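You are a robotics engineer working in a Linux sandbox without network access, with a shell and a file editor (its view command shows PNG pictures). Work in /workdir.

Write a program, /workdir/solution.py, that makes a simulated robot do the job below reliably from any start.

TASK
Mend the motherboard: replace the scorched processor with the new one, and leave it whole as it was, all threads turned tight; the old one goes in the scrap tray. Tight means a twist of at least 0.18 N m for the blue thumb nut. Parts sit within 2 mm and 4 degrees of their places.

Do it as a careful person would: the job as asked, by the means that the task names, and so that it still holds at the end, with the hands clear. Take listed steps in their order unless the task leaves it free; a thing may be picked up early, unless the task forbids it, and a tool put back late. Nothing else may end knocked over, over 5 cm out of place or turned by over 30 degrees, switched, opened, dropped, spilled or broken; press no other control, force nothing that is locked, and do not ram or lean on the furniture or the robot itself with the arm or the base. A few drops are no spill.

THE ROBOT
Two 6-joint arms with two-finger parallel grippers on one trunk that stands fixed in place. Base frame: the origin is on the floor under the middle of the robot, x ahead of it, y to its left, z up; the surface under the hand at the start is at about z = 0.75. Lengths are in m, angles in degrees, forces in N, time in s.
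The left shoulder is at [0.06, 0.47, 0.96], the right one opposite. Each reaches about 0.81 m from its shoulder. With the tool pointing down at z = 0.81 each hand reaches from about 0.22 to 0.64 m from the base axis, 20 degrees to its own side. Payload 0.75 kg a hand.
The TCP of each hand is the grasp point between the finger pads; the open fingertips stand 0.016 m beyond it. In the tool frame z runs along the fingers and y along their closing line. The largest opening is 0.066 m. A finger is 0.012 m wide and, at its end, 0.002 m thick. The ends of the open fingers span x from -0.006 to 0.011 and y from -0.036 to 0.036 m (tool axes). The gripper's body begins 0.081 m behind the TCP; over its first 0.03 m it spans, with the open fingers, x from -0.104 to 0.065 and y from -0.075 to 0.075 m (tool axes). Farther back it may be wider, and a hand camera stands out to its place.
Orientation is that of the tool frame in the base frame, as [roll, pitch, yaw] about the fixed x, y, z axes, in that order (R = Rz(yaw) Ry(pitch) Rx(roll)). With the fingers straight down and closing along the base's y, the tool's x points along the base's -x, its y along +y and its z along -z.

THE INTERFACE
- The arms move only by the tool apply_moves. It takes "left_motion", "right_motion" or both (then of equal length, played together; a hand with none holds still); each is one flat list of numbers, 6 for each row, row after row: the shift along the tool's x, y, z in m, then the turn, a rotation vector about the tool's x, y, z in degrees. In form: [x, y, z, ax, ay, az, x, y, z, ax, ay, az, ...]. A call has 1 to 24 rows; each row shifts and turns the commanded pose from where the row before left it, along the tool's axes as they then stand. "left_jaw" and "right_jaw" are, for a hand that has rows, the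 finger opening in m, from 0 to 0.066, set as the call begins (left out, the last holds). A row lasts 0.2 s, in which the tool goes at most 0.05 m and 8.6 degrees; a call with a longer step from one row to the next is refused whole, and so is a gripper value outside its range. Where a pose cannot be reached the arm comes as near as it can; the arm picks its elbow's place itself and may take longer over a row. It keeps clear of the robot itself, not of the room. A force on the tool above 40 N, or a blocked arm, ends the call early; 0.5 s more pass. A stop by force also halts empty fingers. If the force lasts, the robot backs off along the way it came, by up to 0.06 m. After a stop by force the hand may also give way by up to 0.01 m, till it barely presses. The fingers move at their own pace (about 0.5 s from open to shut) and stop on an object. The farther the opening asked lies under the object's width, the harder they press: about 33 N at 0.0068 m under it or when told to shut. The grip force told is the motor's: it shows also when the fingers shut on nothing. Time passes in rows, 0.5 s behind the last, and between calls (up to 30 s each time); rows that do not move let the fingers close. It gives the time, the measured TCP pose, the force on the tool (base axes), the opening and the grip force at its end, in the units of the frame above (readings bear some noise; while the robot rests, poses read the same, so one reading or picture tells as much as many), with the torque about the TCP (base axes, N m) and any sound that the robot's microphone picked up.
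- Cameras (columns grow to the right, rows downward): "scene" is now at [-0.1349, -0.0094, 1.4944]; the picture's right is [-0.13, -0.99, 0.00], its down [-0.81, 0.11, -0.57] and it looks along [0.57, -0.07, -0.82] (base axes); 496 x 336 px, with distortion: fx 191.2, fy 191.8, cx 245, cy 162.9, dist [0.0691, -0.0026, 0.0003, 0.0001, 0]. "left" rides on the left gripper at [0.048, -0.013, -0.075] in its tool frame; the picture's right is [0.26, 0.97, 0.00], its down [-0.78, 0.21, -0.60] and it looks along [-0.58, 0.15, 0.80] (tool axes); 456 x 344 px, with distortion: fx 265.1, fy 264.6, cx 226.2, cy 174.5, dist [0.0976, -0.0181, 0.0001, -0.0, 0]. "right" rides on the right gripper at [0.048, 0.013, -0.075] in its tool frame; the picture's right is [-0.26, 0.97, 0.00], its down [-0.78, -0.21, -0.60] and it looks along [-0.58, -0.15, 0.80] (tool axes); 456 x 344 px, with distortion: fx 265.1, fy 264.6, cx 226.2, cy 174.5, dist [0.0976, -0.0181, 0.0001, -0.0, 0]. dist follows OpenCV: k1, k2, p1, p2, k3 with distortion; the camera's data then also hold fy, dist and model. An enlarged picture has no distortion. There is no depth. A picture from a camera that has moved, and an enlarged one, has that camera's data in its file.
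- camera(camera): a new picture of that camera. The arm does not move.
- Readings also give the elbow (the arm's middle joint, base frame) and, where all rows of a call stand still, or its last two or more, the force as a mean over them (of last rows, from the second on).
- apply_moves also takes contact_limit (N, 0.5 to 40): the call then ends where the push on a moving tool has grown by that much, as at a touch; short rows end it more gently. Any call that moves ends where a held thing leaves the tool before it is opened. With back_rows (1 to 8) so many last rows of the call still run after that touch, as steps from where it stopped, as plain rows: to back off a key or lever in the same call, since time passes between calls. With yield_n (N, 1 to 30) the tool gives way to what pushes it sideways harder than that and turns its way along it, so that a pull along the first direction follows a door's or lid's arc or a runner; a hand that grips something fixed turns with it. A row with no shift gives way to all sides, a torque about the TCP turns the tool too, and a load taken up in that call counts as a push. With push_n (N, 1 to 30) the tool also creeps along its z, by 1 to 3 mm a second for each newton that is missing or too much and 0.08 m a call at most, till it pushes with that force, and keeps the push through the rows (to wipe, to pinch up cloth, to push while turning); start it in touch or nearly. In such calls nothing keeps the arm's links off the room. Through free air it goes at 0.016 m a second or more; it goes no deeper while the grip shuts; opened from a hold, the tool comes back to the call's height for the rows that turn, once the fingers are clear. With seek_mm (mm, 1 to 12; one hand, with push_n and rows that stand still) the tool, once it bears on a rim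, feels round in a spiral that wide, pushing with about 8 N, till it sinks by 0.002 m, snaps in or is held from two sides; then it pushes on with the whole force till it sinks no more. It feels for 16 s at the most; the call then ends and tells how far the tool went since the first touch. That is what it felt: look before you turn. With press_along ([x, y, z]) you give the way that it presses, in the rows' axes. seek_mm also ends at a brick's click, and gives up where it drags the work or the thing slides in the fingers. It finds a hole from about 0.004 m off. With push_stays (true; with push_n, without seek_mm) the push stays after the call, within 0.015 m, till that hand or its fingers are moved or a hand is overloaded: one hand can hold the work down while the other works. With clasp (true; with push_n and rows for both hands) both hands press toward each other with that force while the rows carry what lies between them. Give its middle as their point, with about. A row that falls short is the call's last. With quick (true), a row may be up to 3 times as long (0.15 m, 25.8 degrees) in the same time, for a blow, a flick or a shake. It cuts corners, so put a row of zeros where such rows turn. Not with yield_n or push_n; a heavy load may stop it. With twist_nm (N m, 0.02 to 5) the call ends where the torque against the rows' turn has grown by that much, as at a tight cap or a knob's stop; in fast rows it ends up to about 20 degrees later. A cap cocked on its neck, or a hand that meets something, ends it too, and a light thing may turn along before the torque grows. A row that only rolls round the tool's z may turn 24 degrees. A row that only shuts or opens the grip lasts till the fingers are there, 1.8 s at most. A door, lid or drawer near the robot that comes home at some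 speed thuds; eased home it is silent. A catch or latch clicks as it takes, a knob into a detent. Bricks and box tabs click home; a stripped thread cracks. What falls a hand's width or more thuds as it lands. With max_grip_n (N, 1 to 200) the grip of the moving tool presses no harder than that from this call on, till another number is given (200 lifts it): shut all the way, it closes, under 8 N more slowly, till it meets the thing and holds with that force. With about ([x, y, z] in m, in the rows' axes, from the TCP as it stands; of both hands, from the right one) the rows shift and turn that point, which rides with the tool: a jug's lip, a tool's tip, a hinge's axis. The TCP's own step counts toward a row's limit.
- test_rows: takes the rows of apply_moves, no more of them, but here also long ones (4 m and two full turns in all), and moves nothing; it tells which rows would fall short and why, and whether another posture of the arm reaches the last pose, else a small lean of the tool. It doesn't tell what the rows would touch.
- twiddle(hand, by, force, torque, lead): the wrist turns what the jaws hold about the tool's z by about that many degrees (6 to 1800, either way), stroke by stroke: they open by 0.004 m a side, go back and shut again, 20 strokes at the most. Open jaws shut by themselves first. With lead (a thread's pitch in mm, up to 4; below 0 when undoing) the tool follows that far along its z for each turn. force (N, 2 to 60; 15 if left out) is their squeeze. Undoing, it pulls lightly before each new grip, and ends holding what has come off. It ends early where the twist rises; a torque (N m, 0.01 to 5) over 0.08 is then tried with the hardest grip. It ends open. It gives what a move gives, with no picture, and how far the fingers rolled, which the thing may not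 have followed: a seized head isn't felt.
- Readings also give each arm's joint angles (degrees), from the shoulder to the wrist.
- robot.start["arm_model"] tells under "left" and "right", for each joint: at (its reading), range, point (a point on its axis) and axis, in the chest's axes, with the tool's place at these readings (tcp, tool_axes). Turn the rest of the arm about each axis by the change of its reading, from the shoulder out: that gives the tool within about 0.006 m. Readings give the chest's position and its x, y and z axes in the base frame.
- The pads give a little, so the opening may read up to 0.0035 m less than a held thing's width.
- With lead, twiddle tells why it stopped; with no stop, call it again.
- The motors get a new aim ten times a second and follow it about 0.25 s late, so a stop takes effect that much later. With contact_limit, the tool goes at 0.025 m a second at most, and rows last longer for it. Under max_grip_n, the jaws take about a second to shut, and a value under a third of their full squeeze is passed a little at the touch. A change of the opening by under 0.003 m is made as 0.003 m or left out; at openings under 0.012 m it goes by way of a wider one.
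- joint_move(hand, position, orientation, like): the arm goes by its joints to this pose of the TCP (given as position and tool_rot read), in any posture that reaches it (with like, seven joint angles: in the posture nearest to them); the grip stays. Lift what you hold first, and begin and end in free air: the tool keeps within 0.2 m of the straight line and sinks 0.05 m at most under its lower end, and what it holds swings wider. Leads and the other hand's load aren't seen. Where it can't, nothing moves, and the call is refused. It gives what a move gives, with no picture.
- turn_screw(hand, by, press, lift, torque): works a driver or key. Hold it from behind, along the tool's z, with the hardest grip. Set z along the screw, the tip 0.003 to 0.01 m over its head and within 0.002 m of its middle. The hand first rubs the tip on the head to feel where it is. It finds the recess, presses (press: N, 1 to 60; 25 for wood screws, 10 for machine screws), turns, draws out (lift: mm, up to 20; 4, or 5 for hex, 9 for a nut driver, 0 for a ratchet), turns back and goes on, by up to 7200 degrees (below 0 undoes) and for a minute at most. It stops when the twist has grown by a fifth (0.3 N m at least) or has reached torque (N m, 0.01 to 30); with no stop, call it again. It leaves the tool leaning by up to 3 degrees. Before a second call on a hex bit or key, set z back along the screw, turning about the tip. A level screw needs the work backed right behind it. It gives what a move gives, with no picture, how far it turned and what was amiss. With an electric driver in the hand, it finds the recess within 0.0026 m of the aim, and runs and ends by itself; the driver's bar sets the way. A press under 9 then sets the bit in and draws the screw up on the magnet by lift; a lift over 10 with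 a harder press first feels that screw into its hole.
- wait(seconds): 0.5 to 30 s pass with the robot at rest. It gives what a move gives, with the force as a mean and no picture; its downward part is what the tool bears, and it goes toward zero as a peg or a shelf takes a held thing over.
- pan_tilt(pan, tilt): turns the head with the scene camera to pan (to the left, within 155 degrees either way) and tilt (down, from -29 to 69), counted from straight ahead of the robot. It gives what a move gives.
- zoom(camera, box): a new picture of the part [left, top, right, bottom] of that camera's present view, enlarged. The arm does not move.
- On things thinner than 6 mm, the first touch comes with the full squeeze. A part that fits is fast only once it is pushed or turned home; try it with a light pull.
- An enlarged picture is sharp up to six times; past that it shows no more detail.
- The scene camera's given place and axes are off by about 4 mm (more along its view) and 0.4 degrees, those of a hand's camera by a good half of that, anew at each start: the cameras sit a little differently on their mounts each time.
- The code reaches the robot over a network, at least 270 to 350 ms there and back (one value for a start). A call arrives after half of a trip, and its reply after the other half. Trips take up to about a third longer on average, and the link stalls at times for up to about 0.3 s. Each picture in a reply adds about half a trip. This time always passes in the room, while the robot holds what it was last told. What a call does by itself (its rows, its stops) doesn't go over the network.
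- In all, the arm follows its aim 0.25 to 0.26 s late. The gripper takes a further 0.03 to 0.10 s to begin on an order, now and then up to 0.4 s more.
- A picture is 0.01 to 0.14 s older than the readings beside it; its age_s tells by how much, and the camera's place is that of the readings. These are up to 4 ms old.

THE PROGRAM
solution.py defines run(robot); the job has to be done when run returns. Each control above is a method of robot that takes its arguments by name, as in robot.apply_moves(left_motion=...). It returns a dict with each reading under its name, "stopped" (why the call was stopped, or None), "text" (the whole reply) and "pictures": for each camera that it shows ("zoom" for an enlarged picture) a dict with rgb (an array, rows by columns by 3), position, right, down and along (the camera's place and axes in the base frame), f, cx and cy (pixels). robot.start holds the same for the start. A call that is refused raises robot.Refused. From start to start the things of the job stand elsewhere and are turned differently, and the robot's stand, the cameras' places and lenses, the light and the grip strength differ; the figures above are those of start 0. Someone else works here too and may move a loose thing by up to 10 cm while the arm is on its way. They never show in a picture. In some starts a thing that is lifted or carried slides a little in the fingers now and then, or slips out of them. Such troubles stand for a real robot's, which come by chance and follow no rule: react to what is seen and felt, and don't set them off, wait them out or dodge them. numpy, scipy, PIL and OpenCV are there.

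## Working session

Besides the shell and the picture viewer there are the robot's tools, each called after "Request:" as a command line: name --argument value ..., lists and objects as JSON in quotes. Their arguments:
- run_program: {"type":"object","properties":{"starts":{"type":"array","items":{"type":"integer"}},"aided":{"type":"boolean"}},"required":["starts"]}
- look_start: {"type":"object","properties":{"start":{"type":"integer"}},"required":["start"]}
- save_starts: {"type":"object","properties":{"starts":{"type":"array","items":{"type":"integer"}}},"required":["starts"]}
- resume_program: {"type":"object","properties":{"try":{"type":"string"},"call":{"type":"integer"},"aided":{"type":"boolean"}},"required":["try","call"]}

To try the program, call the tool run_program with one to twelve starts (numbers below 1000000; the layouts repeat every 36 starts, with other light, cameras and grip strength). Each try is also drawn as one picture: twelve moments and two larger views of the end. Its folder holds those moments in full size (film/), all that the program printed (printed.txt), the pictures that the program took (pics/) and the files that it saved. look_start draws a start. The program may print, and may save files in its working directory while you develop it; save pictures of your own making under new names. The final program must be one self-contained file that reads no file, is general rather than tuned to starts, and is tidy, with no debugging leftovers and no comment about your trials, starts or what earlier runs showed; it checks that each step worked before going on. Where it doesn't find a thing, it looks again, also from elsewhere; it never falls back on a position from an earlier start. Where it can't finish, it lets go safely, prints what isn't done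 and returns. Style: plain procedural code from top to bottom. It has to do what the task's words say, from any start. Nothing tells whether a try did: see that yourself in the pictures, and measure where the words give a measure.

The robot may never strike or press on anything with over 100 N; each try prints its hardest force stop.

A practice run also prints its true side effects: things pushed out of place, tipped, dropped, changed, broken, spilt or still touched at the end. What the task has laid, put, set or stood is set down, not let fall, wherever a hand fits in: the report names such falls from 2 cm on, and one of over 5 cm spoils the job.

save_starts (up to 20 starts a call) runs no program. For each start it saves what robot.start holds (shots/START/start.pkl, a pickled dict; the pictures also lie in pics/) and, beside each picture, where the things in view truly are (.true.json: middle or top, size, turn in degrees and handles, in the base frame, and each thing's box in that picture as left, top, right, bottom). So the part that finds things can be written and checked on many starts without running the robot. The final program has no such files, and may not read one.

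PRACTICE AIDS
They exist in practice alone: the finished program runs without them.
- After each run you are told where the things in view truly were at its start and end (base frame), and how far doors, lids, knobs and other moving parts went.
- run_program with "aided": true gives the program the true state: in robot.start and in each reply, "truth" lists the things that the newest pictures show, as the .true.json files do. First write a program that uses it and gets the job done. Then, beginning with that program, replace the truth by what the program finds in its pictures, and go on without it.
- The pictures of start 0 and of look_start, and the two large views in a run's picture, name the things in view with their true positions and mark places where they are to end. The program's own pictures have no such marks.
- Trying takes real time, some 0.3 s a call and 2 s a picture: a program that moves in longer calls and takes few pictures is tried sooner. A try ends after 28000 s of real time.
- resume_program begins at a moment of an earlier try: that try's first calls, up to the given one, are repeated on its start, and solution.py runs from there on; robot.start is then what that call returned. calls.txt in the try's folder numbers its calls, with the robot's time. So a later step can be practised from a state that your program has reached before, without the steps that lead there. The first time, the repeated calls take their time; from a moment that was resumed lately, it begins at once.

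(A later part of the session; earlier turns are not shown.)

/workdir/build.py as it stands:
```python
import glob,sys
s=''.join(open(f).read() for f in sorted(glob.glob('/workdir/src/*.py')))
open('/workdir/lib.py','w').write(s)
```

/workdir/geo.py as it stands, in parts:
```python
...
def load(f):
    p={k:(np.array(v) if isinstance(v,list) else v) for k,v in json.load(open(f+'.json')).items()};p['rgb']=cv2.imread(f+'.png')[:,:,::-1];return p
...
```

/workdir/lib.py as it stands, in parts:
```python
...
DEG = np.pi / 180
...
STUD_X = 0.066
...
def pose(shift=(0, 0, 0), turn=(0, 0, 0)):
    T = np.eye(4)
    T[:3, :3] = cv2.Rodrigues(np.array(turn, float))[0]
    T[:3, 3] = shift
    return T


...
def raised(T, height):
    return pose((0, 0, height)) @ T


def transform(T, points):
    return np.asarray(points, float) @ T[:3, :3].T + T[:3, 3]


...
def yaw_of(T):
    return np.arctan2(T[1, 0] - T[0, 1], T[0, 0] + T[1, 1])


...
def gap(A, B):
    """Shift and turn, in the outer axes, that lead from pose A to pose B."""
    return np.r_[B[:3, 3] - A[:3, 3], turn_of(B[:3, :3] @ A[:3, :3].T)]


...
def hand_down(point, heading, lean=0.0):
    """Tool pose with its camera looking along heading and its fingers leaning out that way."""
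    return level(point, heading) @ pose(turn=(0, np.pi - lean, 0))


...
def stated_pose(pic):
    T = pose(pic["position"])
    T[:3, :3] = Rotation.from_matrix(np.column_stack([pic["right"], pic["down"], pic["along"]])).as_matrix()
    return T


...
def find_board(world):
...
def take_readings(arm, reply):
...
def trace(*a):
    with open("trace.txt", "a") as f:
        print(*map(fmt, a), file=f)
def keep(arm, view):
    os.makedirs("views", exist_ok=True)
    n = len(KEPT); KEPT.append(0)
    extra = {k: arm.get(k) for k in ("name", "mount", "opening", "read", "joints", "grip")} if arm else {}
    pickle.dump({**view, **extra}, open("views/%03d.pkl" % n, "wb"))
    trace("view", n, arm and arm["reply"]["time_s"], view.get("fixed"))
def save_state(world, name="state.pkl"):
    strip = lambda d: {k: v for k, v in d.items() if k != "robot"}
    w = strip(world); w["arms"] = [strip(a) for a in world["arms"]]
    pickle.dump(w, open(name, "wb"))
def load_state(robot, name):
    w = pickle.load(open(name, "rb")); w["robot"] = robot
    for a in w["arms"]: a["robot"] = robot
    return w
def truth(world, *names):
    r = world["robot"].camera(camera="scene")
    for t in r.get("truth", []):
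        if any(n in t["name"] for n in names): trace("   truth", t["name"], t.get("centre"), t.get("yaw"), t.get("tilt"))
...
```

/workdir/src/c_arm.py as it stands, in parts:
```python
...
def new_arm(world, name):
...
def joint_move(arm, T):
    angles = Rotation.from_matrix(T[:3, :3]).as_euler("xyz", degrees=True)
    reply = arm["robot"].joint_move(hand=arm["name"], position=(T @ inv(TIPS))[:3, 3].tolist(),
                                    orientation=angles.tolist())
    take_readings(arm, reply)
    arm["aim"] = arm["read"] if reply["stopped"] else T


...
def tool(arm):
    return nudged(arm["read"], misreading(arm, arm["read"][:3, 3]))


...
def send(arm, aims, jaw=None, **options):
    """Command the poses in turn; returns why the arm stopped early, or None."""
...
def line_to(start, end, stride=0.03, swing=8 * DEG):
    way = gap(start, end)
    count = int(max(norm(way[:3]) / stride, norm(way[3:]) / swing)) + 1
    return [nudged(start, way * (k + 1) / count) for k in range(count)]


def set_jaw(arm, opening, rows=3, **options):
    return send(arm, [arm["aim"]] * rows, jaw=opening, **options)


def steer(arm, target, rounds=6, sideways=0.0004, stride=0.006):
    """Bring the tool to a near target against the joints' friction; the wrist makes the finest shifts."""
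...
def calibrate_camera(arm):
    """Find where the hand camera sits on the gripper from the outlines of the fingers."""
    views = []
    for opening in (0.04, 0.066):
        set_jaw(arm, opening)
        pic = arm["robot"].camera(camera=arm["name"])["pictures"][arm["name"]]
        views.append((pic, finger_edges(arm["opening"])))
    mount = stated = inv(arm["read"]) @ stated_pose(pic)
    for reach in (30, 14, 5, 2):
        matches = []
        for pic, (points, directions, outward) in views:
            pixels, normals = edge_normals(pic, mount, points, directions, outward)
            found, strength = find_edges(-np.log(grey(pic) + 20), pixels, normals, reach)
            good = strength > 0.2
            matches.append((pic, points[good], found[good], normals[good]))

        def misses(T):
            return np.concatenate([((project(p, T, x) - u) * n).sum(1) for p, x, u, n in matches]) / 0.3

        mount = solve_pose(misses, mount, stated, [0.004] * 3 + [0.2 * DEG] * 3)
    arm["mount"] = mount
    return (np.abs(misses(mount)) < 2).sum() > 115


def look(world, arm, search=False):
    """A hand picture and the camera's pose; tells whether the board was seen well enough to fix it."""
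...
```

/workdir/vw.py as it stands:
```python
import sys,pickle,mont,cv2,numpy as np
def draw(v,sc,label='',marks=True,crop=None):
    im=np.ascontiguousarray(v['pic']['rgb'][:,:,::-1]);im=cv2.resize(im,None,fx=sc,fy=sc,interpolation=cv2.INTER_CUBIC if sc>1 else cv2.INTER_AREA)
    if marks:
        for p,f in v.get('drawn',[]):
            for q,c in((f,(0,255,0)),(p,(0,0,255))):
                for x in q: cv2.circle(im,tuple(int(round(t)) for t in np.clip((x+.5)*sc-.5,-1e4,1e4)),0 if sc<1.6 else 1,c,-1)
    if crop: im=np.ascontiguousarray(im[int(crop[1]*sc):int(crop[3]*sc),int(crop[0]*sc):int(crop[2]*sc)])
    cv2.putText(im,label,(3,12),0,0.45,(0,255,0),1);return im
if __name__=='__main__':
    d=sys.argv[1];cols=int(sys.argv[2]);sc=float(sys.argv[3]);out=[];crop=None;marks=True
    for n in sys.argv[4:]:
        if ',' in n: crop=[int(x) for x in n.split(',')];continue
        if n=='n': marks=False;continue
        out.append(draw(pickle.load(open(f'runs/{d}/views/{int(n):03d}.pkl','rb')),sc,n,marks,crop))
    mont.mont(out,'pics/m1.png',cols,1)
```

View /workdir/pics/m1.png

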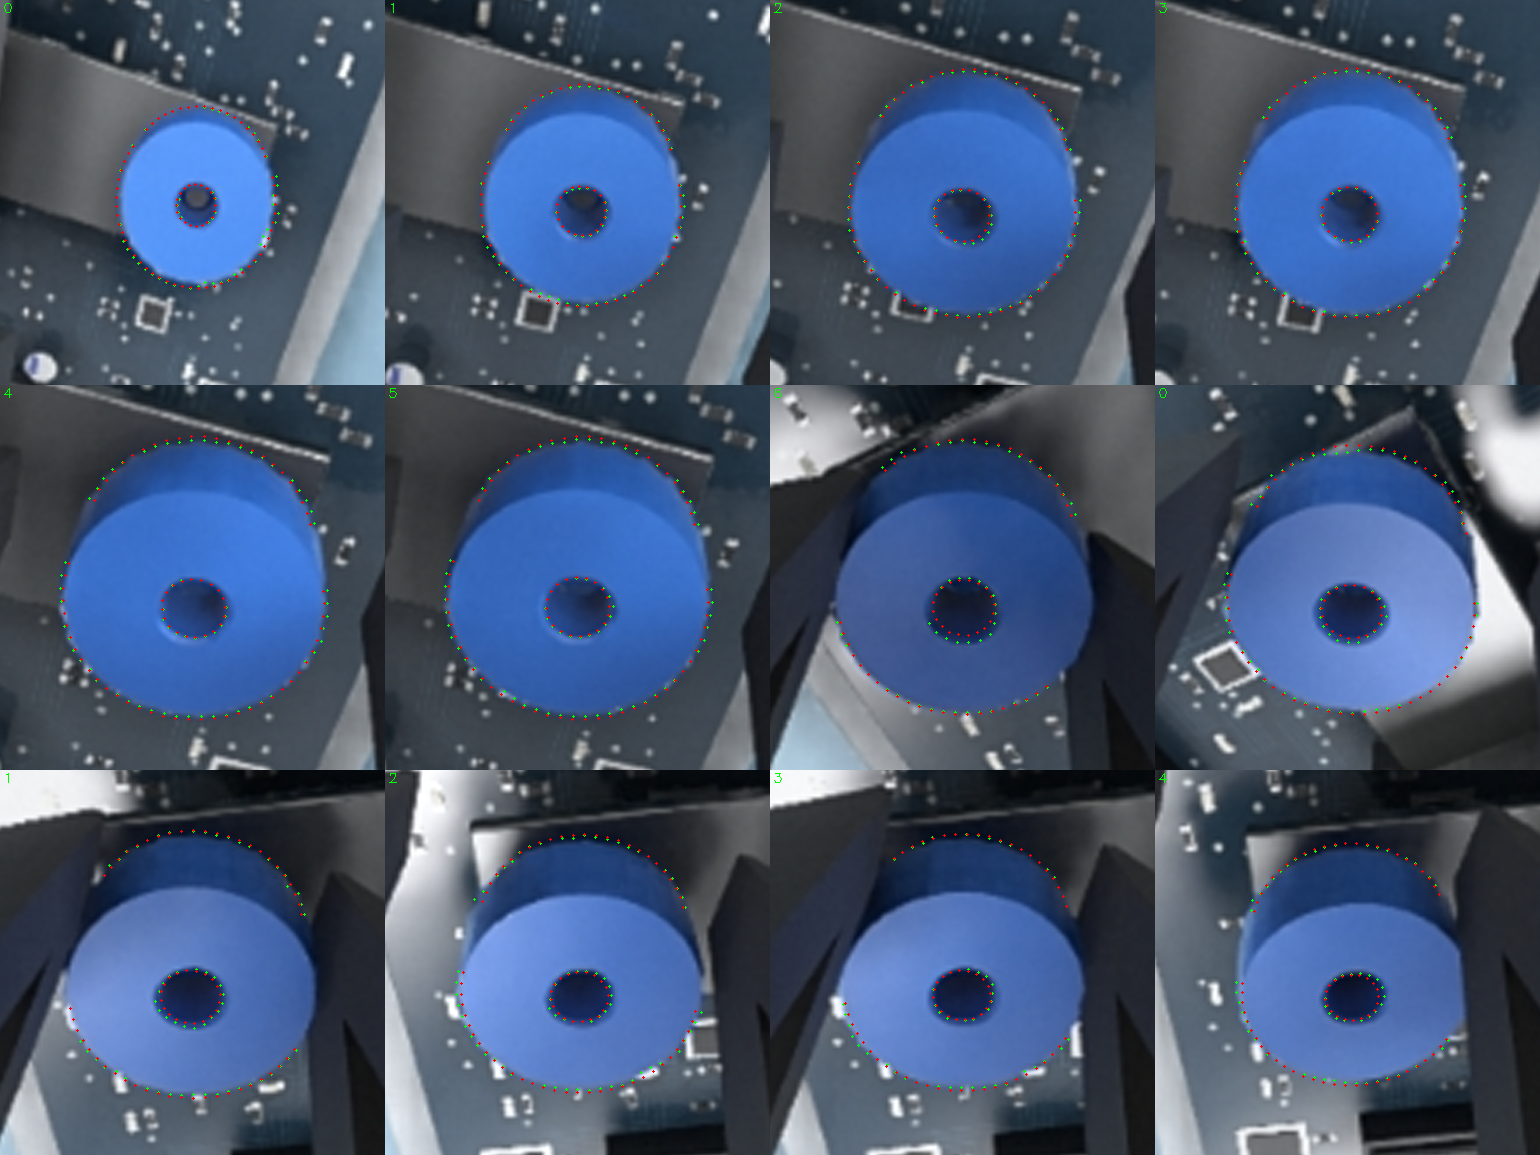

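```bash
cd /workdir && cat >> src/z_dev.py <<'EOF'
def st(a,B,tag=''):
    r=a['reply'];n=a['name']
    trace('  ',tag,'t',r['time_s'],(inv(B)@tool(a))[:3,3]*1e3,'aim-read',(inv(B)[:3,:3]@(a['aim']-a['read'])[:3,3])*1e3,'roll %.0f'%(a['joints'][5]/DEG),'F',r[n+'_ft_force'],r[n+'_ft_torque'],r[n+'_grip_width'],r[n+'_grip_force'],r['stopped'] or '',*[l for l in r['text'].split('\n') if 'sound' in l or 'hear' in l])
def zoom(a,box=(150,100,320,250)):
    pic=a['robot'].zoom(camera=a['name'],box=list(box))['pictures']['zoom']
    v=dict(pic=pic,cam=tool(a)@a['mount']@inv(a['stated'])@inv(a['read'])@stated_pose(pic),hidden=np.zeros(pic['rgb'].shape[:2],np.uint8));keep(a,v);return v
EOF
sed -i 's/    arm\["mount"\] = mount$/    arm["mount"], arm["stated"] = mount, stated/' src/c_arm.py
python3 build.py
cat > solution.py <<'EOF'
import sys;sys.path.insert(0,'/workdir')
from lib import *
def roll(a,ang,rise=0,step=20*DEG,**o):
    T=a['aim']@pose((0,0,-rise),(0,0,-ang))
    A=a['aim']
    try: return send(a,line_to(A,T,swing=step),**o)
    except a['robot'].Refused as e:
        trace(e);a['aim']=A;return send(a,line_to(A,T),**o)
def run(robot):
    world=dict(robot=robot)
    arms=world['arms']=[new_arm(world,n) for n in('left','right')]
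    for a,s in zip(arms,(1,-1)):
        joint_move(a,hand_down((0.33,0.4*s,0.93),0));trace(calibrate_camera(a),gap(a['stated'],a['mount']))
        joint_move(a,hand_down((0.25,0.55*s,1.03),0))
    find_board(world)
    B=world['board'];a=arms[0];h=yaw_of(B)+np.pi/2
    P=transform(B,[-STUD_X,0,0.792])
    T=hand_down(P,h,0)
    joint_move(a,raised(T,0.09));set_jaw(a,0.036);look(world,a,True)
    for z in(0.04,0.018):
        steer(a,raised(T,z),3);look(world,a)
    steer(a,T,3);look(world,a);steer(a,T);look(world,a);zoom(a)
    save_state(world)
    for i in range(10):
        d=-150*DEG-a['joints'][5]
        roll(a,d/2);st(a,B);roll(a,d/2);st(a,B,'back')
        look(world,a)
        set_jaw(a,0.0);st(a,B,'shut')
        for k in range(3):
            roll(a,100*DEG,0.0003);st(a,B,'turn')
        look(world,a);truth(world,'nut')
        A=a['aim'];z=a['read'][2,3]
        send(a,line_to(A,raised(A,0.008),0.004));st(a,B,'pull')
        if a['read'][2,3]>z+0.002:
            send(a,line_to(a['aim'],raised(A,0.04),0.006));st(a,B);look(world,a);truth(world,'nut')
            break
        send(a,line_to(a['aim'],A,0.006));st(a,B)
        set_jaw(a,0.034);st(a,B,'open')
    save_state(world,'end.pkl')
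EOF
```

```text
(no output)
```

Request:
run_program --starts '[33]' --aided true

```text
start 33: the program ran to its end; ended at 217 s after 148 calls; force stops 0; side effects: none; picture: runs/012_start33/film.png
truly, at the start (base frame, m): returned motherboard middle [0.399, 0.124, 0.772], turned -108.0 degrees; new processor middle [0.356, 0.32, 0.759], turned -148.0 degrees; heat sink middle [0.404, 0.122, 0.797], turned -108.0 degrees; blue thumb nut middle [0.425, 0.185, 0.794], turned -108.0 degrees; blue thumb nut middle [0.384, 0.06, 0.794], turned -108.0 degrees; scrap tray top [0.443, -0.138, 0.754], turned -106.0 degrees; scrap tray middle [0.443, -0.138, 0.761], turned -106.0 degrees; processor holder middle [0.399, 0.344, 0.76], turned -92.0 degrees; processor change leaflet middle [0.678, 0.062, 0.883], turned -82.0 degrees
truly, at the end (base frame, m): returned motherboard middle [0.399, 0.125, 0.772], turned -108.0 degrees; new processor middle [0.356, 0.32, 0.759], turned -148.0 degrees; heat sink middle [0.403, 0.124, 0.797], turned -108.0 degrees; blue thumb nut middle [0.464, 0.29, 0.761], turned -130.0 degrees; blue thumb nut middle [0.384, 0.061, 0.794], turned -107.0 degrees; scrap tray top [0.443, -0.138, 0.754], turned -106.0 degrees; processor holder middle [0.399, 0.344, 0.76], turned -92.0 degrees; processor change leaflet middle [0.678, 0.062, 0.883], turned -82.0 degrees; scrap tray middle [0.443, -0.138, 0.761], turned -106.0 degrees; folded yellow t-shirt middle [0.577, -0.426, 0.779], turned -89.0 degrees
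```

```bash
cd /workdir && grep -v steer runs/012_start33/trace.txt | grep -v "0.384, 0.06," | cut -c1-170
```

```text
True [1.1 2.3 2.4|0.1 0.0 -0.5]
True [0.4 2.2 2.5|0.1 -0.1 -0.0]
look [10.5 -5.4 1.3|1.1 -1.1 2.1]
view 0 23.7 True
look [-0.4 1.8 -1.2|-0.3 -0.2 0.0]
view 1 28 True
look [0.4 0.4 -0.1|-0.2 0.0 -0.0]
view 2 32.2 True
look [-0.3 1.0 -0.1|-0.4 0.2 0.0]
view 3 36.6 True
look [0.5 -0.3 -0.1|-0.2 -0.1 -0.1]
view 4 43.4 True
view 5 43.4 None
    t 46.2 [-64.44   1.1  788.34] aim-read [ 1.14  3.96 11.87] roll -66 F [5.7, -4.6, -2.4] [0.01, -0.15, -0.07] 0.0359 0 
   back t 48 [-66.21   0.08 785.88] aim-read [ 2.91  4.98 14.34] roll -149 F [11.8, -9.1, -3.9] [0.25, 0.25, -0.08] 0.0359 0 
view 6 48 False
   shut t 50.6 [-65.58  -0.11 786.18] aim-read [ 2.28  5.17 14.03] roll -149 F [6.5, -5.7, -1.1] [-0.01, 0.26, 0.11] 0.0248 32.6 
   turn t 52.6 [-66.31  -1.13 786.88] aim-read [ 3.    6.19 13.64] roll -50 F [0.6, -0.2, -3.9] [0.14, 0.14, -0.08] 0.0248 33 
   turn t 54.6 [-66.38  -1.08 787.3 ] aim-read [ 3.07  6.13 13.52] roll 49 F [2.5, -2.5, -0.3] [-0.26, -0.39, -0.09] 0.0248 33 
   turn t 56.6 [-66.11  -1.26 787.14] aim-read [ 2.79  6.31 13.98] roll 150 F [5.5, -3.5, 0.7] [-0.23, -0.34, 0.03] 0.0248 33 
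view 7 56.6 False
   truth blue thumb nut [0.424, 0.186, 0.795] -169 0
   pull t 59 [-66.04  -1.55 787.33] aim-read [ 2.73  6.6  21.79] roll 150 F [7.5, -6.9, -11.8] [-0.23, -0.28, -0.04] 0.0248 32.8 
    t 60.2 [-66.05  -1.44 787.24] aim-read [ 2.74  6.49 13.88] roll 150 F [8.4, -6.2, -0.3] [0.28, 0.29, 0.03] 0.0248 32.5 
   open t 62.7 [-66.49  -1.22 787.33] aim-read [ 3.18  6.27 13.79] roll 150 F [-2.0, 3.1, -1.2] [-0.22, -0.09, 0.05] 0.0338 0.1 
    t 65.1 [-66.59  -0.27 795.11] aim-read [3.27 5.33 6.01] roll 1 F [-9.4, 6.6, 1.7] [-0.19, -0.1, 0.02] 0.0338 0.1 
   back t 67.5 [-65.01  -0.76 787.78] aim-read [ 1.7   5.81 13.33] roll -149 F [8.4, -5.5, -3.7] [0.08, 0.24, 0.05] 0.0338 0 
view 8 67.5 False
   shut t 70 [-66.29  -0.84 787.89] aim-read [ 2.98  5.89 13.23] roll -149 F [9.6, -7.9, -0.3] [0.51, 0.23, -0.02] 0.0248 33.1 
   turn t 71.9 [-66.71  -1.18 788.58] aim-read [ 3.39  6.23 12.84] roll -50 F [-4.1, 3.9, -1.7] [0.14, 0.09, -0.07] 0.0248 32.8 
   turn t 74 [-66.28  -1.47 788.9 ] aim-read [ 2.95  6.52 12.82] roll 49 F [1.9, -0.7, -0.5] [-0.27, -0.27, -0.04] 0.0248 32.7 
   turn t 76 [-66.03  -1.32 788.65] aim-read [ 2.7   6.36 13.37] roll 150 F [9.3, -7.2, 0.2] [0.17, 0.37, 0.08] 0.0248 32.8 
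view 9 76 False
   truth blue thumb nut [0.424, 0.186, 0.796] 129 0
   pull t 78.5 [-65.95  -1.59 788.85] aim-read [ 2.62  6.64 21.17] roll 150 F [5.8, -4.2, -16.7] [-0.31, -0.29, 0.06] 0.0248 32.7 
    t 79.7 [-66.    -1.47 788.85] aim-read [ 2.67  6.51 13.17] roll 150 F [3.4, -1.6, 0.7] [0.17, 0.39, 0.01] 0.0248 33.2 
   open t 82.2 [-66.3   -1.23 788.85] aim-read [ 2.97  6.28 13.17] roll 150 F [-3.1, 1.7, 0.0] [-0.2, -0.11, 0.04] 0.0338 0.1 
    t 84.6 [-66.35  -0.08 795.81] aim-read [3.02 5.12 6.21] roll 1 F [-9.6, 7.7, 0.4] [-0.28, -0.23, 0.05] 0.0338 0.1 
   back t 87 [-64.75  -0.68 788.58] aim-read [ 1.42  5.73 13.43] roll -149 F [8.6, -8.3, -3.0] [0.13, 0.32, 0.08] 0.0338 0 
view 10 87 False
   shut t 89.3 [-66.41  -0.59 788.68] aim-read [ 3.08  5.64 13.33] roll -149 F [7.8, -6.6, 0.1] [0.31, 0.31, 0.04] 0.0248 33 
   turn t 91.3 [-67.12  -1.31 789.49] aim-read [ 3.78  6.35 12.83] roll -50 F [-6.3, 5.8, -0.6] [0.08, -0.07, -0.11] 0.0248 32.8 
   turn t 93.4 [-65.92  -1.59 789.51] aim-read [ 2.58  6.64 13.11] roll 49 F [-2.0, 1.0, -1.1] [-0.25, -0.33, -0.03] 0.0248 33.3 
   turn t 95.6 [-65.77  -1.18 789.44] aim-read [ 2.43  6.22 13.47] roll 150 F [4.8, -3.3, -0.6] [-0.12, -0.06, -0.06] 0.0246 33.2 
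look [0.9 0.3 0.6|-0.9 0.4 -0.3]
view 11 95.6 True
   truth blue thumb nut [0.424, 0.186, 0.796] 66 0
   pull t 98.1 [-66.24  -0.75 790.28] aim-read [ 2.33  6.51 21.27] roll 150 F [7.3, -5.5, -12.1] [-0.27, -0.41, -0.01] 0.0246 32.7 
    t 99.3 [-66.33  -0.53 790.18] aim-read [ 2.41  6.3  13.37] roll 150 F [7.4, -6.0, 0.0] [0.21, 0.42, 0.06] 0.0246 33.1 
   open t 101.8 [-66.6   -0.39 790.18] aim-read [ 2.68  6.15 13.37] roll 150 F [-3.2, 2.8, -1.1] [-0.15, -0.08, 0.02] 0.0338 0.2 
    t 104.1 [-67.83  -0.29 796.03] aim-read [3.91 6.05 7.51] roll 1 F [-9.3, 7.2, 1.1] [-0.13, -0.04, 0.03] 0.0338 0.1 
   back t 106.5 [-65.75   0.04 789.92] aim-read [ 1.83  5.73 13.63] roll -149 F [9.5, -7.9, -2.5] [0.16, 0.32, 0.06] 0.0338 0.1 
view 12 106.5 False
   shut t 108.9 [-66.87   0.22 789.73] aim-read [ 2.96  5.54 13.82] roll -149 F [7.8, -7.5, 0.2] [0.25, 0.3, 0.04] 0.0246 32.9 
   turn t 111 [-67.73  -0.69 790.71] aim-read [ 3.81  6.45 13.14] roll -50 F [-7.1, 6.4, 0.0] [0.01, -0.16, -0.13] 0.0246 33 
   turn t 112.9 [-66.59  -0.91 790.84] aim-read [ 2.67  6.67 13.31] roll 49 F [4.6, -2.7, 0.0] [-0.09, -0.02, -0.01] 0.0246 33.1 
   turn t 114.9 [-66.65  -0.47 790.58] aim-read [ 2.72  6.23 13.87] roll 149 F [8.6, -7.3, 0.5] [0.29, 0.25, -0.12] 0.0246 32.7 
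look [-0.1 -0.1 -0.1|0.0 -0.1 -0.1]
view 13 114.9 True
   truth blue thumb nut [0.424, 0.186, 0.797] 1 0
   pull t 117.4 [-66.39  -0.85 790.66] aim-read [ 2.59  6.56 21.66] roll 150 F [7.9, -5.7, -15.3] [-0.21, -0.41, -0.01] 0.0243 32.6 
    t 118.5 [-66.48  -0.63 790.56] aim-read [ 2.68  6.35 13.77] roll 150 F [7.1, -3.9, 1.0] [0.2, 0.35, 0.04] 0.0243 32.9 
   open t 120.8 [-66.87  -0.53 790.66] aim-read [ 3.07  6.24 13.67] roll 150 F [-2.7, 2.2, -0.6] [-0.19, -0.16, 0.01] 0.0343 0 
    t 123.2 [-67.77   0.99 796.83] aim-read [3.97 4.73 7.5 ] roll 0 F [-9.2, 6.6, 1.6] [-0.2, -0.14, 0.05] 0.0343 0.1 
   back t 125.5 [-66.07   0.79 789.6 ] aim-read [ 2.27  4.92 14.73] roll -149 F [10.0, -6.5, -4.4] [-0.03, 0.07, 0.04] 0.0343 0 
view 14 125.5 False
   shut t 128.1 [-66.83   0.12 789.2 ] aim-read [ 3.03  5.59 15.13] roll -149 F [11.5, -8.7, 0.8] [0.32, 0.27, 0.07] 0.0243 33.2 
   turn t 130.1 [-67.37  -0.88 790.  ] aim-read [ 3.57  6.6  14.63] roll -50 F [-1.8, 1.1, -2.3] [0.1, 0.03, -0.1] 0.0243 33 
   turn t 132.1 [-66.64  -1.05 790.2 ] aim-read [ 2.83  6.76 14.73] roll 49 F [-0.3, -0.1, -0.6] [-0.22, -0.44, -0.11] 0.0243 32.9 
   turn t 134.1 [-66.46  -0.82 790.17] aim-read [ 2.64  6.53 15.06] roll 149 F [8.8, -6.6, -0.2] [0.07, 0.12, -0.02] 0.0243 32.8 
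look [0.3 -0.0 -0.1|0.1 0.1 0.3]
view 15 134.1 True
   truth blue thumb nut [0.424, 0.186, 0.798] -63 0
   pull t 136.6 [-66.47  -0.84 790.18] aim-read [ 2.59  6.8  22.96] roll 150 F [3.4, -3.1, -12.0] [-0.2, -0.36, 0.0] 0.0243 33 
    t 137.8 [-66.51  -0.74 790.18] aim-read [ 2.62  6.7  14.96] roll 150 F [6.5, -5.6, 0.5] [0.25, 0.39, 0.05] 0.0243 33.3 
   open t 140 [-66.81  -0.5  790.18] aim-read [ 2.93  6.46 14.96] roll 150 F [-3.6, 2.6, -0.3] [-0.2, -0.15, -0.02] 0.0343 0 
    t 142.4 [-68.65   0.57 797.13] aim-read [4.76 5.39 8.01] roll 0 F [-10.4, 7.0, 2.1] [-0.18, -0.19, 0.01] 0.0343 0 
   back t 144.8 [-66.55   0.25 790.11] aim-read [ 2.67  5.71 15.03] roll -149 F [10.2, -7.7, -4.5] [0.06, 0.16, 0.07] 0.0343 0.1 
look [-0.4 -0.5 -0.1|0.4 0.2 -0.3]
view 16 144.8 True
   shut t 147 [-66.4   -0.11 789.99] aim-read [ 3.14  5.86 15.03] roll -149 F [9.1, -7.9, -0.8] [0.2, 0.33, 0.01] 0.0243 32.8 
   turn t 149 [-66.98  -1.2  790.78] aim-read [ 3.72  6.95 14.54] roll -50 F [-2.3, 0.1, -2.3] [0.12, 0.0, -0.11] 0.0243 33.2 
   turn t 151 [-66.31  -1.53 790.9 ] aim-read [ 3.04  7.28 14.72] roll 49 F [1.4, -1.5, 0.6] [-0.19, -0.39, -0.1] 0.0243 33.1 
   turn t 153 [-66.08  -0.79 790.75] aim-read [ 2.81  6.54 15.17] roll 150 F [9.3, -7.1, 0.7] [0.17, 0.14, -0.08] 0.0243 33.2 
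look [0.5 0.2 0.1|-0.4 -0.2 -0.0]
view 17 153 True
   truth blue thumb nut [0.423, 0.186, 0.799] -124 0
   truth blue thumb nut [0.384, 0.061, 0.794] -108 0
   pull t 155.4 [-66.36  -0.65 791.05] aim-read [ 2.74  6.83 22.98] roll 150 F [8.0, -7.0, -12.5] [-0.17, -0.36, -0.07] 0.0243 33.7 
    t 156.6 [-66.41  -0.44 790.95] aim-read [ 2.79  6.62 15.07] roll 150 F [7.7, -5.9, 0.7] [0.24, 0.34, 0.01] 0.0243 32.7 
   open t 159.1 [-66.72  -0.29 791.05] aim-read [ 3.1   6.47 14.98] roll 150 F [-3.0, 2.3, 0.0] [-0.19, -0.1, 0.04] 0.0343 0.1 
    t 161.4 [-68.79   0.74 798.73] aim-read [5.17 5.44 7.3 ] roll 1 F [-8.9, 7.1, 1.6] [-0.19, -0.14, 0.05] 0.0343 0.1 
   back t 163.8 [-66.08   0.25 791.  ] aim-read [ 2.46  5.93 15.03] roll -149 F [9.1, -7.8, -4.2] [0.07, 0.24, 0.09] 0.0343 0 
look [-0.0 -0.6 0.6|0.8 -0.1 -0.2]
view 18 163.8 True
   shut t 166.1 [-66.13   0.19 791.55] aim-read [ 3.13  6.18 15.03] roll -149 F [8.1, -6.9, 0.5] [0.21, 0.28, 0.04] 0.0243 33.1 
   turn t 168.1 [-66.82  -0.58 792.45] aim-read [ 3.81  6.94 14.44] roll -50 F [-5.1, 4.5, -1.8] [0.08, -0.06, -0.06] 0.0243 33 
   turn t 170.1 [-66.08  -0.9  792.36] aim-read [ 3.07  7.26 14.83] roll 49 F [0.7, -1.5, -0.2] [-0.2, -0.39, -0.08] 0.0243 32.9 
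   turn t 172.1 [-65.69  -0.13 792.12] aim-read [ 2.67  6.49 15.36] roll 149 F [4.6, -5.3, -0.4] [-0.13, -0.22, -0.01] 0.0243 32.6 
look [-0.1 0.8 -0.3|-0.8 -0.0 0.1]
view 19 172.1 True
   truth blue thumb nut [0.423, 0.186, 0.8] 175 0
   truth blue thumb nut [0.384, 0.061, 0.794] -108 0
   pull t 174.5 [-66.31  -0.8  791.97] aim-read [ 2.58  6.87 23.17] roll 150 F [8.0, -7.8, -14.0] [-0.2, -0.41, -0.03] 0.0243 32.4 
    t 175.7 [-66.35  -0.59 791.88] aim-read [ 2.62  6.66 15.26] roll 150 F [7.7, -5.9, -0.2] [0.26, 0.39, -0.01] 0.0243 32.8 
   open t 177.9 [-66.66  -0.44 791.87] aim-read [ 2.93  6.51 15.27] roll 150 F [-4.0, 2.9, -1.2] [-0.19, -0.15, 0.04] 0.0343 0 
    t 180.3 [-68.77   1.3  799.04] aim-read [5.04 4.77 8.1 ] roll 1 F [-7.5, 5.2, -0.1] [-0.15, -0.12, 0.09] 0.0343 0 
   back t 182.7 [-65.92   1.28 791.52] aim-read [ 2.19  4.79 15.63] roll -149 F [9.5, -8.0, -3.5] [-0.01, 0.13, 0.04] 0.0343 0 
view 20 182.7 False
   shut t 185.2 [-66.89   0.65 791.52] aim-read [ 3.17  5.42 15.63] roll -149 F [9.3, -8.7, -0.6] [0.3, 0.34, 0.0] 0.0243 33.1 
   turn t 187.2 [-67.47  -1.42 794.61] aim-read [ 3.74  7.49 12.83] roll -49 F [-1.8, 1.6, -0.4] [0.09, 0.0, -0.07] 0.0243 33.6 
   turn t 189.2 [-66.48   2.23 797.68] aim-read [ 2.74  3.84 10.06] roll 50 F [-2.9, 1.8, 0.3] [-0.06, -0.26, -0.08] 0.0243 32.6 
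   turn t 191.2 [-68.73   2.22 794.19] aim-read [ 4.99  3.84 13.85] roll 150 F [10.8, -7.5, -1.6] [0.12, 0.16, 0.0] 0.0243 32.5 
look [-0.1 0.1 -0.5|-0.2 0.0 0.0]
view 21 191.2 True
   truth blue thumb nut [0.426, 0.189, 0.802] 112 2
   truth blue thumb nut [0.384, 0.061, 0.794] -108 0
   pull t 193.7 [-69.23  -0.85 795.01] aim-read [ 5.39  6.76 20.49] roll 150 F [5.0, -2.6, -7.8] [-0.14, -0.31, -0.03] 0.0243 33.3 
    t 194.9 [-68.36   1.74 795.86] aim-read [ 4.52  4.17 11.64] roll 150 F [5.2, -3.5, 0.7] [0.24, 0.21, -0.08] 0.0243 32.8 
   open t 197.3 [-68.59   2.1  795.86] aim-read [ 4.75  3.81 11.64] roll 150 F [-4.4, 2.5, 0.3] [-0.21, -0.13, 0.06] 0.0343 0 
    t 199.8 [-70.15   0.89 798.81] aim-read [6.31 5.02 8.69] roll 0 F [-4.9, 4.3, 3.1] [0.07, 0.18, -0.02] 0.0343 0 
   back t 202.2 [-67.36   1.57 791.58] aim-read [ 3.51  4.34 15.92] roll -149 F [9.4, -7.3, -3.4] [-0.01, 0.08, 0.05] 0.0343 0.1 
view 22 202.2 False
   shut t 204.8 [-67.34   1.26 791.58] aim-read [ 3.49  4.65 15.92] roll -149 F [10.4, -8.1, 0.1] [0.17, 0.34, 0.09] 0.0054 33.4 
   turn t 207.2 [-67.08  -0.24 797.04] aim-read [0. 0. 0.] roll -54 F [3.3, -2.3, 1.3] [0.3, 0.19, -0.06] 0 23.9 stopped in row 6 (left hand): the held thing left the too
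   turn t 209 [-67.09  -1.31 797.33] aim-read [0.01 1.07 0.01] roll 44 F [1.7, -1.6, 0.2] [0.24, 0.16, -0.03] 0 23 
   turn t 211 [-67.71  -0.8  794.26] aim-read [0.62 0.56 3.38] roll 144 F [10.7, -8.9, -2.7] [0.14, 0.28, -0.03] 0 23.1 
look [0.4 -0.5 0.3|0.7 0.3 -0.0]
view 23 211 True
   truth blue thumb nut [0.464, 0.29, 0.761] -130 162
   truth blue thumb nut [0.384, 0.061, 0.794] -108 0
   pull t 213.4 [-67.54  -1.49 799.82] aim-read [0.83 1.81 6.08] roll 145 F [8.8, -7.2, -7.7] [-0.32, -0.25, 0.09] 0 23.2 
    t 215.4 [-68.63  -4.93 827.49] aim-read [ 1.93  5.25 10.41] roll 145 F [1.2, -0.4, -7.6] [-0.25, -0.21, 0.03] 0 23.2 
look [-0.0 0.7 0.6|-0.6 -0.1 -0.1]
view 24 215.4 True
   truth blue thumb nut [0.464, 0.29, 0.761] -130 162
   truth blue thumb nut [0.384, 0.061, 0.794] -107 0
```

```bash
cd /workdir && python3 vw.py 012_start33 3 1.2 5 19 21 22 23 24; grep -n " 19[0-5]\.[0-9] s" runs/012_start33/calls.txt; grep -n " 18[0-9]\.[0-9] s" runs/012_start33/calls.txt; python3 -c "
from lib import *
w=pickle.load(open('runs/012_start33/state.pkl','rb'))
for a in w['arms']:
    H=inv(a['home']);print(transform(H,a['pivots'])*1e3,a['axes']@H[:3,:3].T,a['limits']/DEG)
"
```

```text
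130:130 191.2 s apply_moves
131:131 191.5 s camera
132:132 192.2 s camera
133:133 193.7 s apply_moves
134:134 194.9 s apply_moves
124:124 180.3 s apply_moves
125:125 182.7 s apply_moves
126:126 183.0 s camera
127:127 185.2 s apply_moves
128:128 187.2 s apply_moves
129:129 189.2 s apply_moves
[[ 335.41  106.14  134.1 ]
 [ 336.06  106.41   86.  ]
 [ 281.78   89.8  -214.55]
 [  90.96   29.95 -215.37]
 [  -4.5     0.02 -215.72]
 [  -4.42   -0.07 -111.01]] [[-0.01 -0.01  1.  ]
 [-0.3   0.95  0.  ]
 [-0.3   0.95  0.  ]
 [ 0.95  0.3   0.  ]
 [-0.3   0.95  0.  ]
 [-0.    0.   -1.  ]] [[-175.  175.]
 [-104.   70.]
 [   2.  178.]
 [-175.  175.]
 [-105.  126.]
 [-175.  175.]]
[[ 286.35 -426.76   43.65]
 [ 286.79 -427.41   -4.34]
 [ 164.4  -247.91 -219.62]
 [  51.78  -82.61 -216.99]
 [  -4.48   -0.01 -215.73]
 [  -4.43    0.01 -111.01]] [[ 0.01 -0.01 -1.  ]
 [ 0.83  0.56 -0.  ]
 [ 0.83  0.56 -0.  ]
 [-0.56  0.83  0.01]
 [ 0.83  0.56 -0.  ]
 [ 0.   -0.    1.  ]] [[-175.  175.]
 [-104.   70.]
 [   2.  178.]
 [-175.  175.]
 [-105.  126.]
 [-175.  175.]]
```

View /workdir/pics/m1.png

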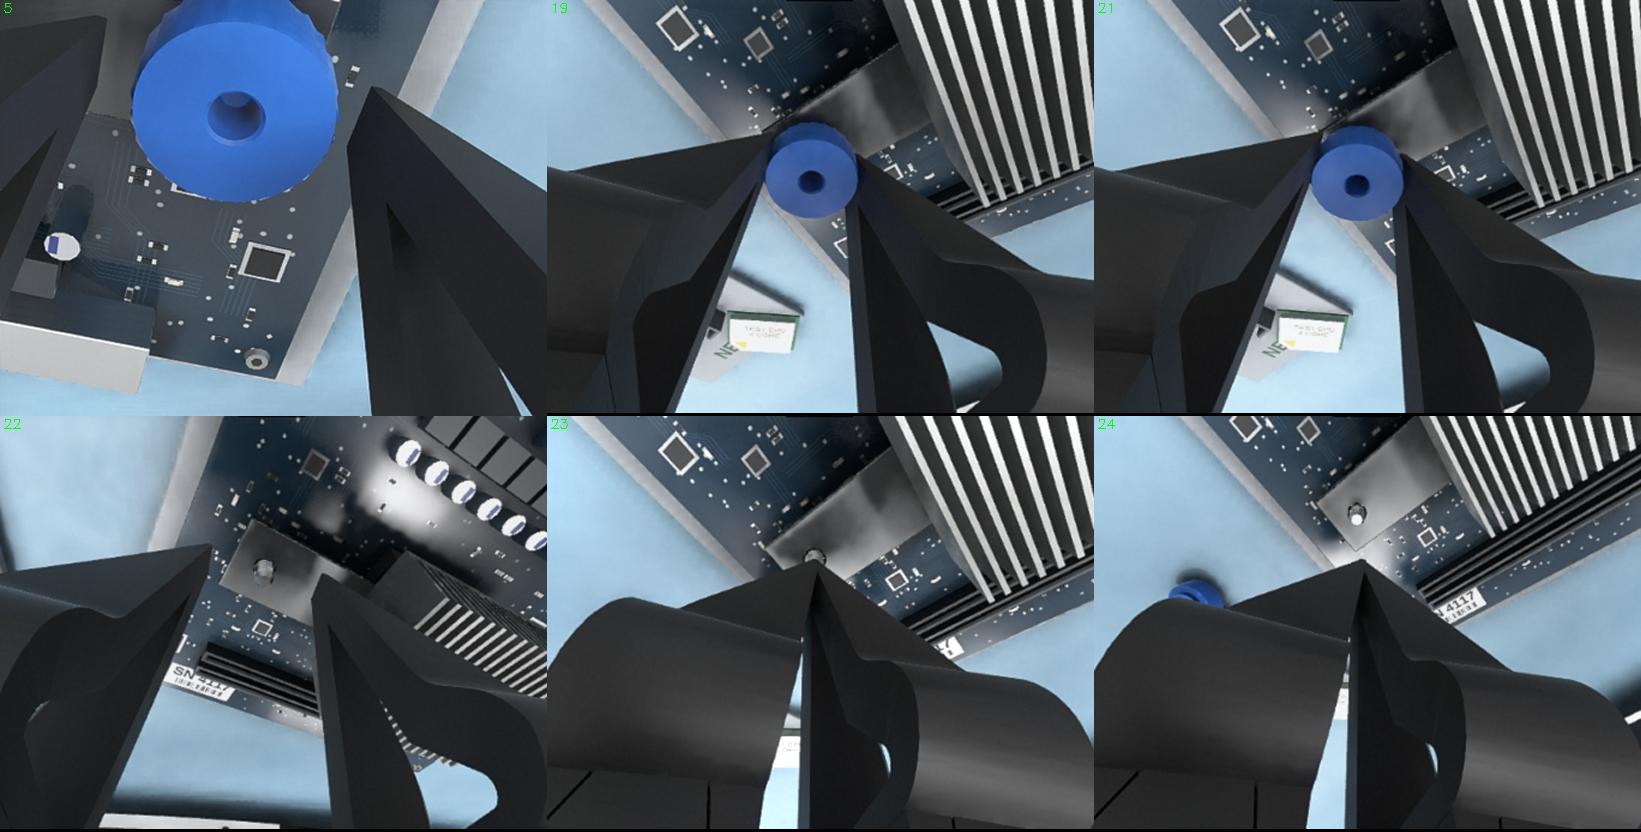

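```bash
cd /workdir && cat runs/010_start33/trace.txt
```

```text
zero
   cmd  0.0  0.0  0.0  0.0  0.0  0.0  0.0  0.0
   rad -0.1 -0.3 -0.2 -0.3 -0.4 -0.6 -0.7 -0.8
   tan -0.0 -0.1  0.2  0.3  0.2  0.4  0.5  0.5
   z   -0.8 -1.1 -1.6 -1.8 -2.0 -2.2 -2.4 -2.6
j3
   cmd -0.2 -0.5 -0.7 -0.9 -1.1 -1.4 -1.6 -1.8 -2.1 -2.3 -2.1 -1.8 -1.6 -1.4 -1.1 -0.9 -0.7 -0.5 -0.2  0.0  0.2  0.5
   rad -0.0 -0.3 -0.4 -0.4 -0.4 -0.5 -0.5 -0.5 -0.5 -0.5 -0.6 -0.6 -0.5 -0.5 -0.5 -0.6 -0.6 -0.7 -1.3 -1.3 -1.4 -1.4
   tan -0.1 -0.2 -0.1 -0.1 -1.5 -1.4 -1.4 -1.4 -1.4 -1.4 -1.4 -1.2 -1.2 -1.2 -1.2 -1.2 -1.0 -1.0 -0.3 -0.3 -0.3 -0.3
   z   -0.1 -0.1 -0.3 -0.4 -0.6 -0.6 -0.7 -0.8 -0.9 -1.0 -1.1 -1.9 -1.9 -1.9 -2.0 -2.1 -2.2 -2.4 -4.0 -4.1 -4.1 -4.2
j4
   cmd -0.2 -0.5 -0.7 -1.0 -1.2 -1.5 -1.7 -2.0 -2.2 -2.4 -2.2 -2.0 -1.7 -1.5 -1.2 -1.0 -0.7 -0.5 -0.2  0.0  0.2  0.5
   rad  0.1 -0.8 -0.7 -0.3 -0.2 -0.2 -0.2 -0.3 -0.5 -0.9 -1.0 -1.0 -1.0 -0.9 -0.9 -0.9 -1.2 -1.0  0.4  0.2  0.2  0.2
   tan  0.0  1.7  1.6  1.7  1.7  1.7  1.7  1.7  1.6  1.6  1.5  1.5  1.5  1.5  1.5  1.5  1.5  1.4  1.4  1.3  1.3  1.3
   z    0.1  0.8  0.9  2.4  2.4  2.3  2.3  2.1  1.3  0.7  0.6  0.6  0.6  0.6  0.6  0.6  0.6  0.8  0.0  0.0  0.0  0.1
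dith 0.3 j3
   cmd -0.2 -0.5 -0.7 -0.9 -1.1 -1.4 -1.6 -1.4 -1.1 -0.9 -0.7 -0.5 -0.2  0.0
   rad  1.2  0.9  0.8  0.6  0.1  0.3 -0.2 -0.4 -0.2 -0.8 -0.9 -0.7 -0.4 -0.2
   tan -0.6 -0.6 -0.5 -0.5 -0.6 -1.5 -1.5 -1.0 -1.3 -0.8 -0.8 -0.9 -0.3 -0.6
   z    0.9  0.8  0.7  0.2 -0.1 -0.6 -0.6 -1.3 -1.2 -1.5 -1.2 -1.1 -1.1 -0.7
dith 0.3 j4
   cmd -0.2 -0.5 -0.7 -1.0 -1.2 -1.5 -1.7 -1.5 -1.2 -1.0 -0.7 -0.5 -0.2  0.0
   rad -1.3 -1.3 -1.7 -2.1 -3.2 -2.5 -3.3 -1.7 -2.3 -2.3 -1.7 -1.6 -1.4 -1.7
   tan -0.0 -0.1 -0.3 -0.3  0.2 -0.5 -0.1 -0.3  0.1 -1.1 -0.9 -0.7 -0.8 -1.2
   z   -1.0 -1.1 -1.6 -1.4 -0.6 -0.9  0.0 -0.3 -0.7 -0.7 -0.6 -0.6 -0.7 -0.9
dith 0.6 j3
   cmd -0.2 -0.5 -0.7 -0.9 -1.1 -1.4 -1.6 -1.4 -1.1 -0.9 -0.7 -0.5 -0.2  0.0
   rad  0.4 -0.3 -0.0 -0.3  0.4  0.4  0.3  1.2  0.6  0.3  0.8  0.2  0.9  0.5
   tan -0.2 -1.2 -0.9 -0.6 -1.1 -1.3 -1.6 -0.8 -0.6 -0.8 -1.0 -0.7 -0.0 -0.1
   z   -0.3  0.3  0.4  0.2  0.0  0.2  0.6  0.8  0.9  0.7  1.2  1.2  1.1  0.6
dith 0.6 j4
   cmd -0.2 -0.5 -0.7 -1.0 -1.2 -1.5 -1.7 -1.5 -1.2 -1.0 -0.7 -0.5 -0.2  0.0
   rad -0.3 -0.4 -0.6 -1.0 -0.8 -2.1 -1.4 -2.1 -1.5 -1.1 -0.8 -1.0 -0.9 -1.3
   tan -0.1  0.1  0.2  0.5  0.3  1.3  0.9  0.7  1.0  1.8  1.4  2.0  1.3  1.6
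   z    0.0  0.2  1.0  1.1  1.2  0.6  0.4  0.5  0.0  0.0  0.0 -0.7 -1.2 -1.0
```

```bash
cd /workdir && cat > solution.py <<'EOF'
import sys;sys.path.insert(0,'/workdir')
from lib import *
def run(robot):
    world=load_state(robot,'/workdir/runs/012_start33/state.pkl')
    B=world['board'];a,b=world['arms']
    take_readings(a,robot.start);a['aim']=a['read']
    send(a,line_to(a['aim'],raised(a['aim'],0.06),0.006));st(a,B)
    joint_move(a,hand_down((0.33,0.14,0.9),-1.57));st(a,B);truth(world,'nut')
    look(world,a);zoom(a,(160,80,300,210))
    joint_move(b,hand_down((0.33,0.07,0.905),1.57,55*DEG))
    look(world,b);zoom(b,(140,70,330,250))
    joint_move(b,hand_down((0.25,-0.55,1.03),0))
    h=yaw_of(B)+np.pi/2
    joint_move(a,hand_down(transform(B,[-STUD_X,0,0.85]),h));look(world,a);zoom(a,(160,60,300,210));truth(world,'nut')
    save_state(world)
EOF
```

```text
(no output)
```

Request:
resume_program --try "012_start33" --call 130 --aided true

```text
start 33: the program ran to its end; ended at 209 s after 13 calls; force stops 0; side effects: sink nut is still touched; picture: runs/013_start33/film.png
truly, at the start (base frame, m): returned motherboard middle [0.399, 0.124, 0.772], turned -108.0 degrees; new processor middle [0.356, 0.32, 0.759], turned -148.0 degrees; heat sink middle [0.404, 0.122, 0.797], turned -108.0 degrees; blue thumb nut middle [0.425, 0.185, 0.794], turned -108.0 degrees; blue thumb nut middle [0.384, 0.06, 0.794], turned -108.0 degrees; scrap tray top [0.443, -0.138, 0.754], turned -106.0 degrees; scrap tray middle [0.443, -0.138, 0.761], turned -106.0 degrees; processor holder middle [0.399, 0.344, 0.76], turned -92.0 degrees; processor change leaflet middle [0.678, 0.062, 0.883], turned -82.0 degrees
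truly, at the end (base frame, m): returned motherboard middle [0.399, 0.125, 0.772], turned -108.0 degrees; new processor middle [0.356, 0.32, 0.759], turned -148.0 degrees; heat sink middle [0.403, 0.124, 0.797], turned -108.0 degrees; blue thumb nut middle [0.433, 0.185, 0.852], turned -20.0 degrees; blue thumb nut middle [0.384, 0.061, 0.794], turned -108.0 degrees; scrap tray top [0.443, -0.138, 0.754], turned -106.0 degrees; processor holder middle [0.399, 0.344, 0.76], turned -92.0 degrees; processor change leaflet middle [0.678, 0.062, 0.883], turned -82.0 degrees; scrap tray middle [0.443, -0.138, 0.761], turned -106.0 degrees; folded yellow t-shirt middle [0.577, -0.426, 0.779], turned -89.0 degrees
```

```bash
cd /workdir && cat runs/013_start33/trace.txt | cut -c1-170; tail -3 runs/013_start33/calls.txt; python3 vw.py 013_start33 3 1.2 0 1 2 3 4 5
```

```text
    t 194.2 [-69.45  -3.4  845.82] aim-read [0.95 4.54 7.45] roll 150 F [1.2, -0.8, -6.7] [-0.17, -0.27, -0.03] 0.0243 32.6 
    t 197.7 [  7.64 -76.82 886.29] aim-read [ 1.1   1.32 13.59] roll -38 F [8.6, -9.1, -3.2] [-0.32, -0.17, 0.09] 0.0243 32.9 
   truth blue thumb nut [0.328, 0.137, 0.895] -91 1
   truth blue thumb nut [0.384, 0.061, 0.794] -108 0
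look [-1.2 -2.0 1.7|-0.2 0.6 -0.6]
view 0 197.7 True
view 1 197.7 None
look [3.5 0.8 -2.9|-1.5 -3.6 0.8]
view 2 201.7 True
view 3 201.7 None
view 4 207.3 False
view 5 207.3 None
   truth blue thumb nut [0.433, 0.185, 0.852] -20 1
   truth blue thumb nut [0.384, 0.061, 0.794] -108 0
141 207.6 s camera
142 208.1 s zoom
143 208.6 s camera
```

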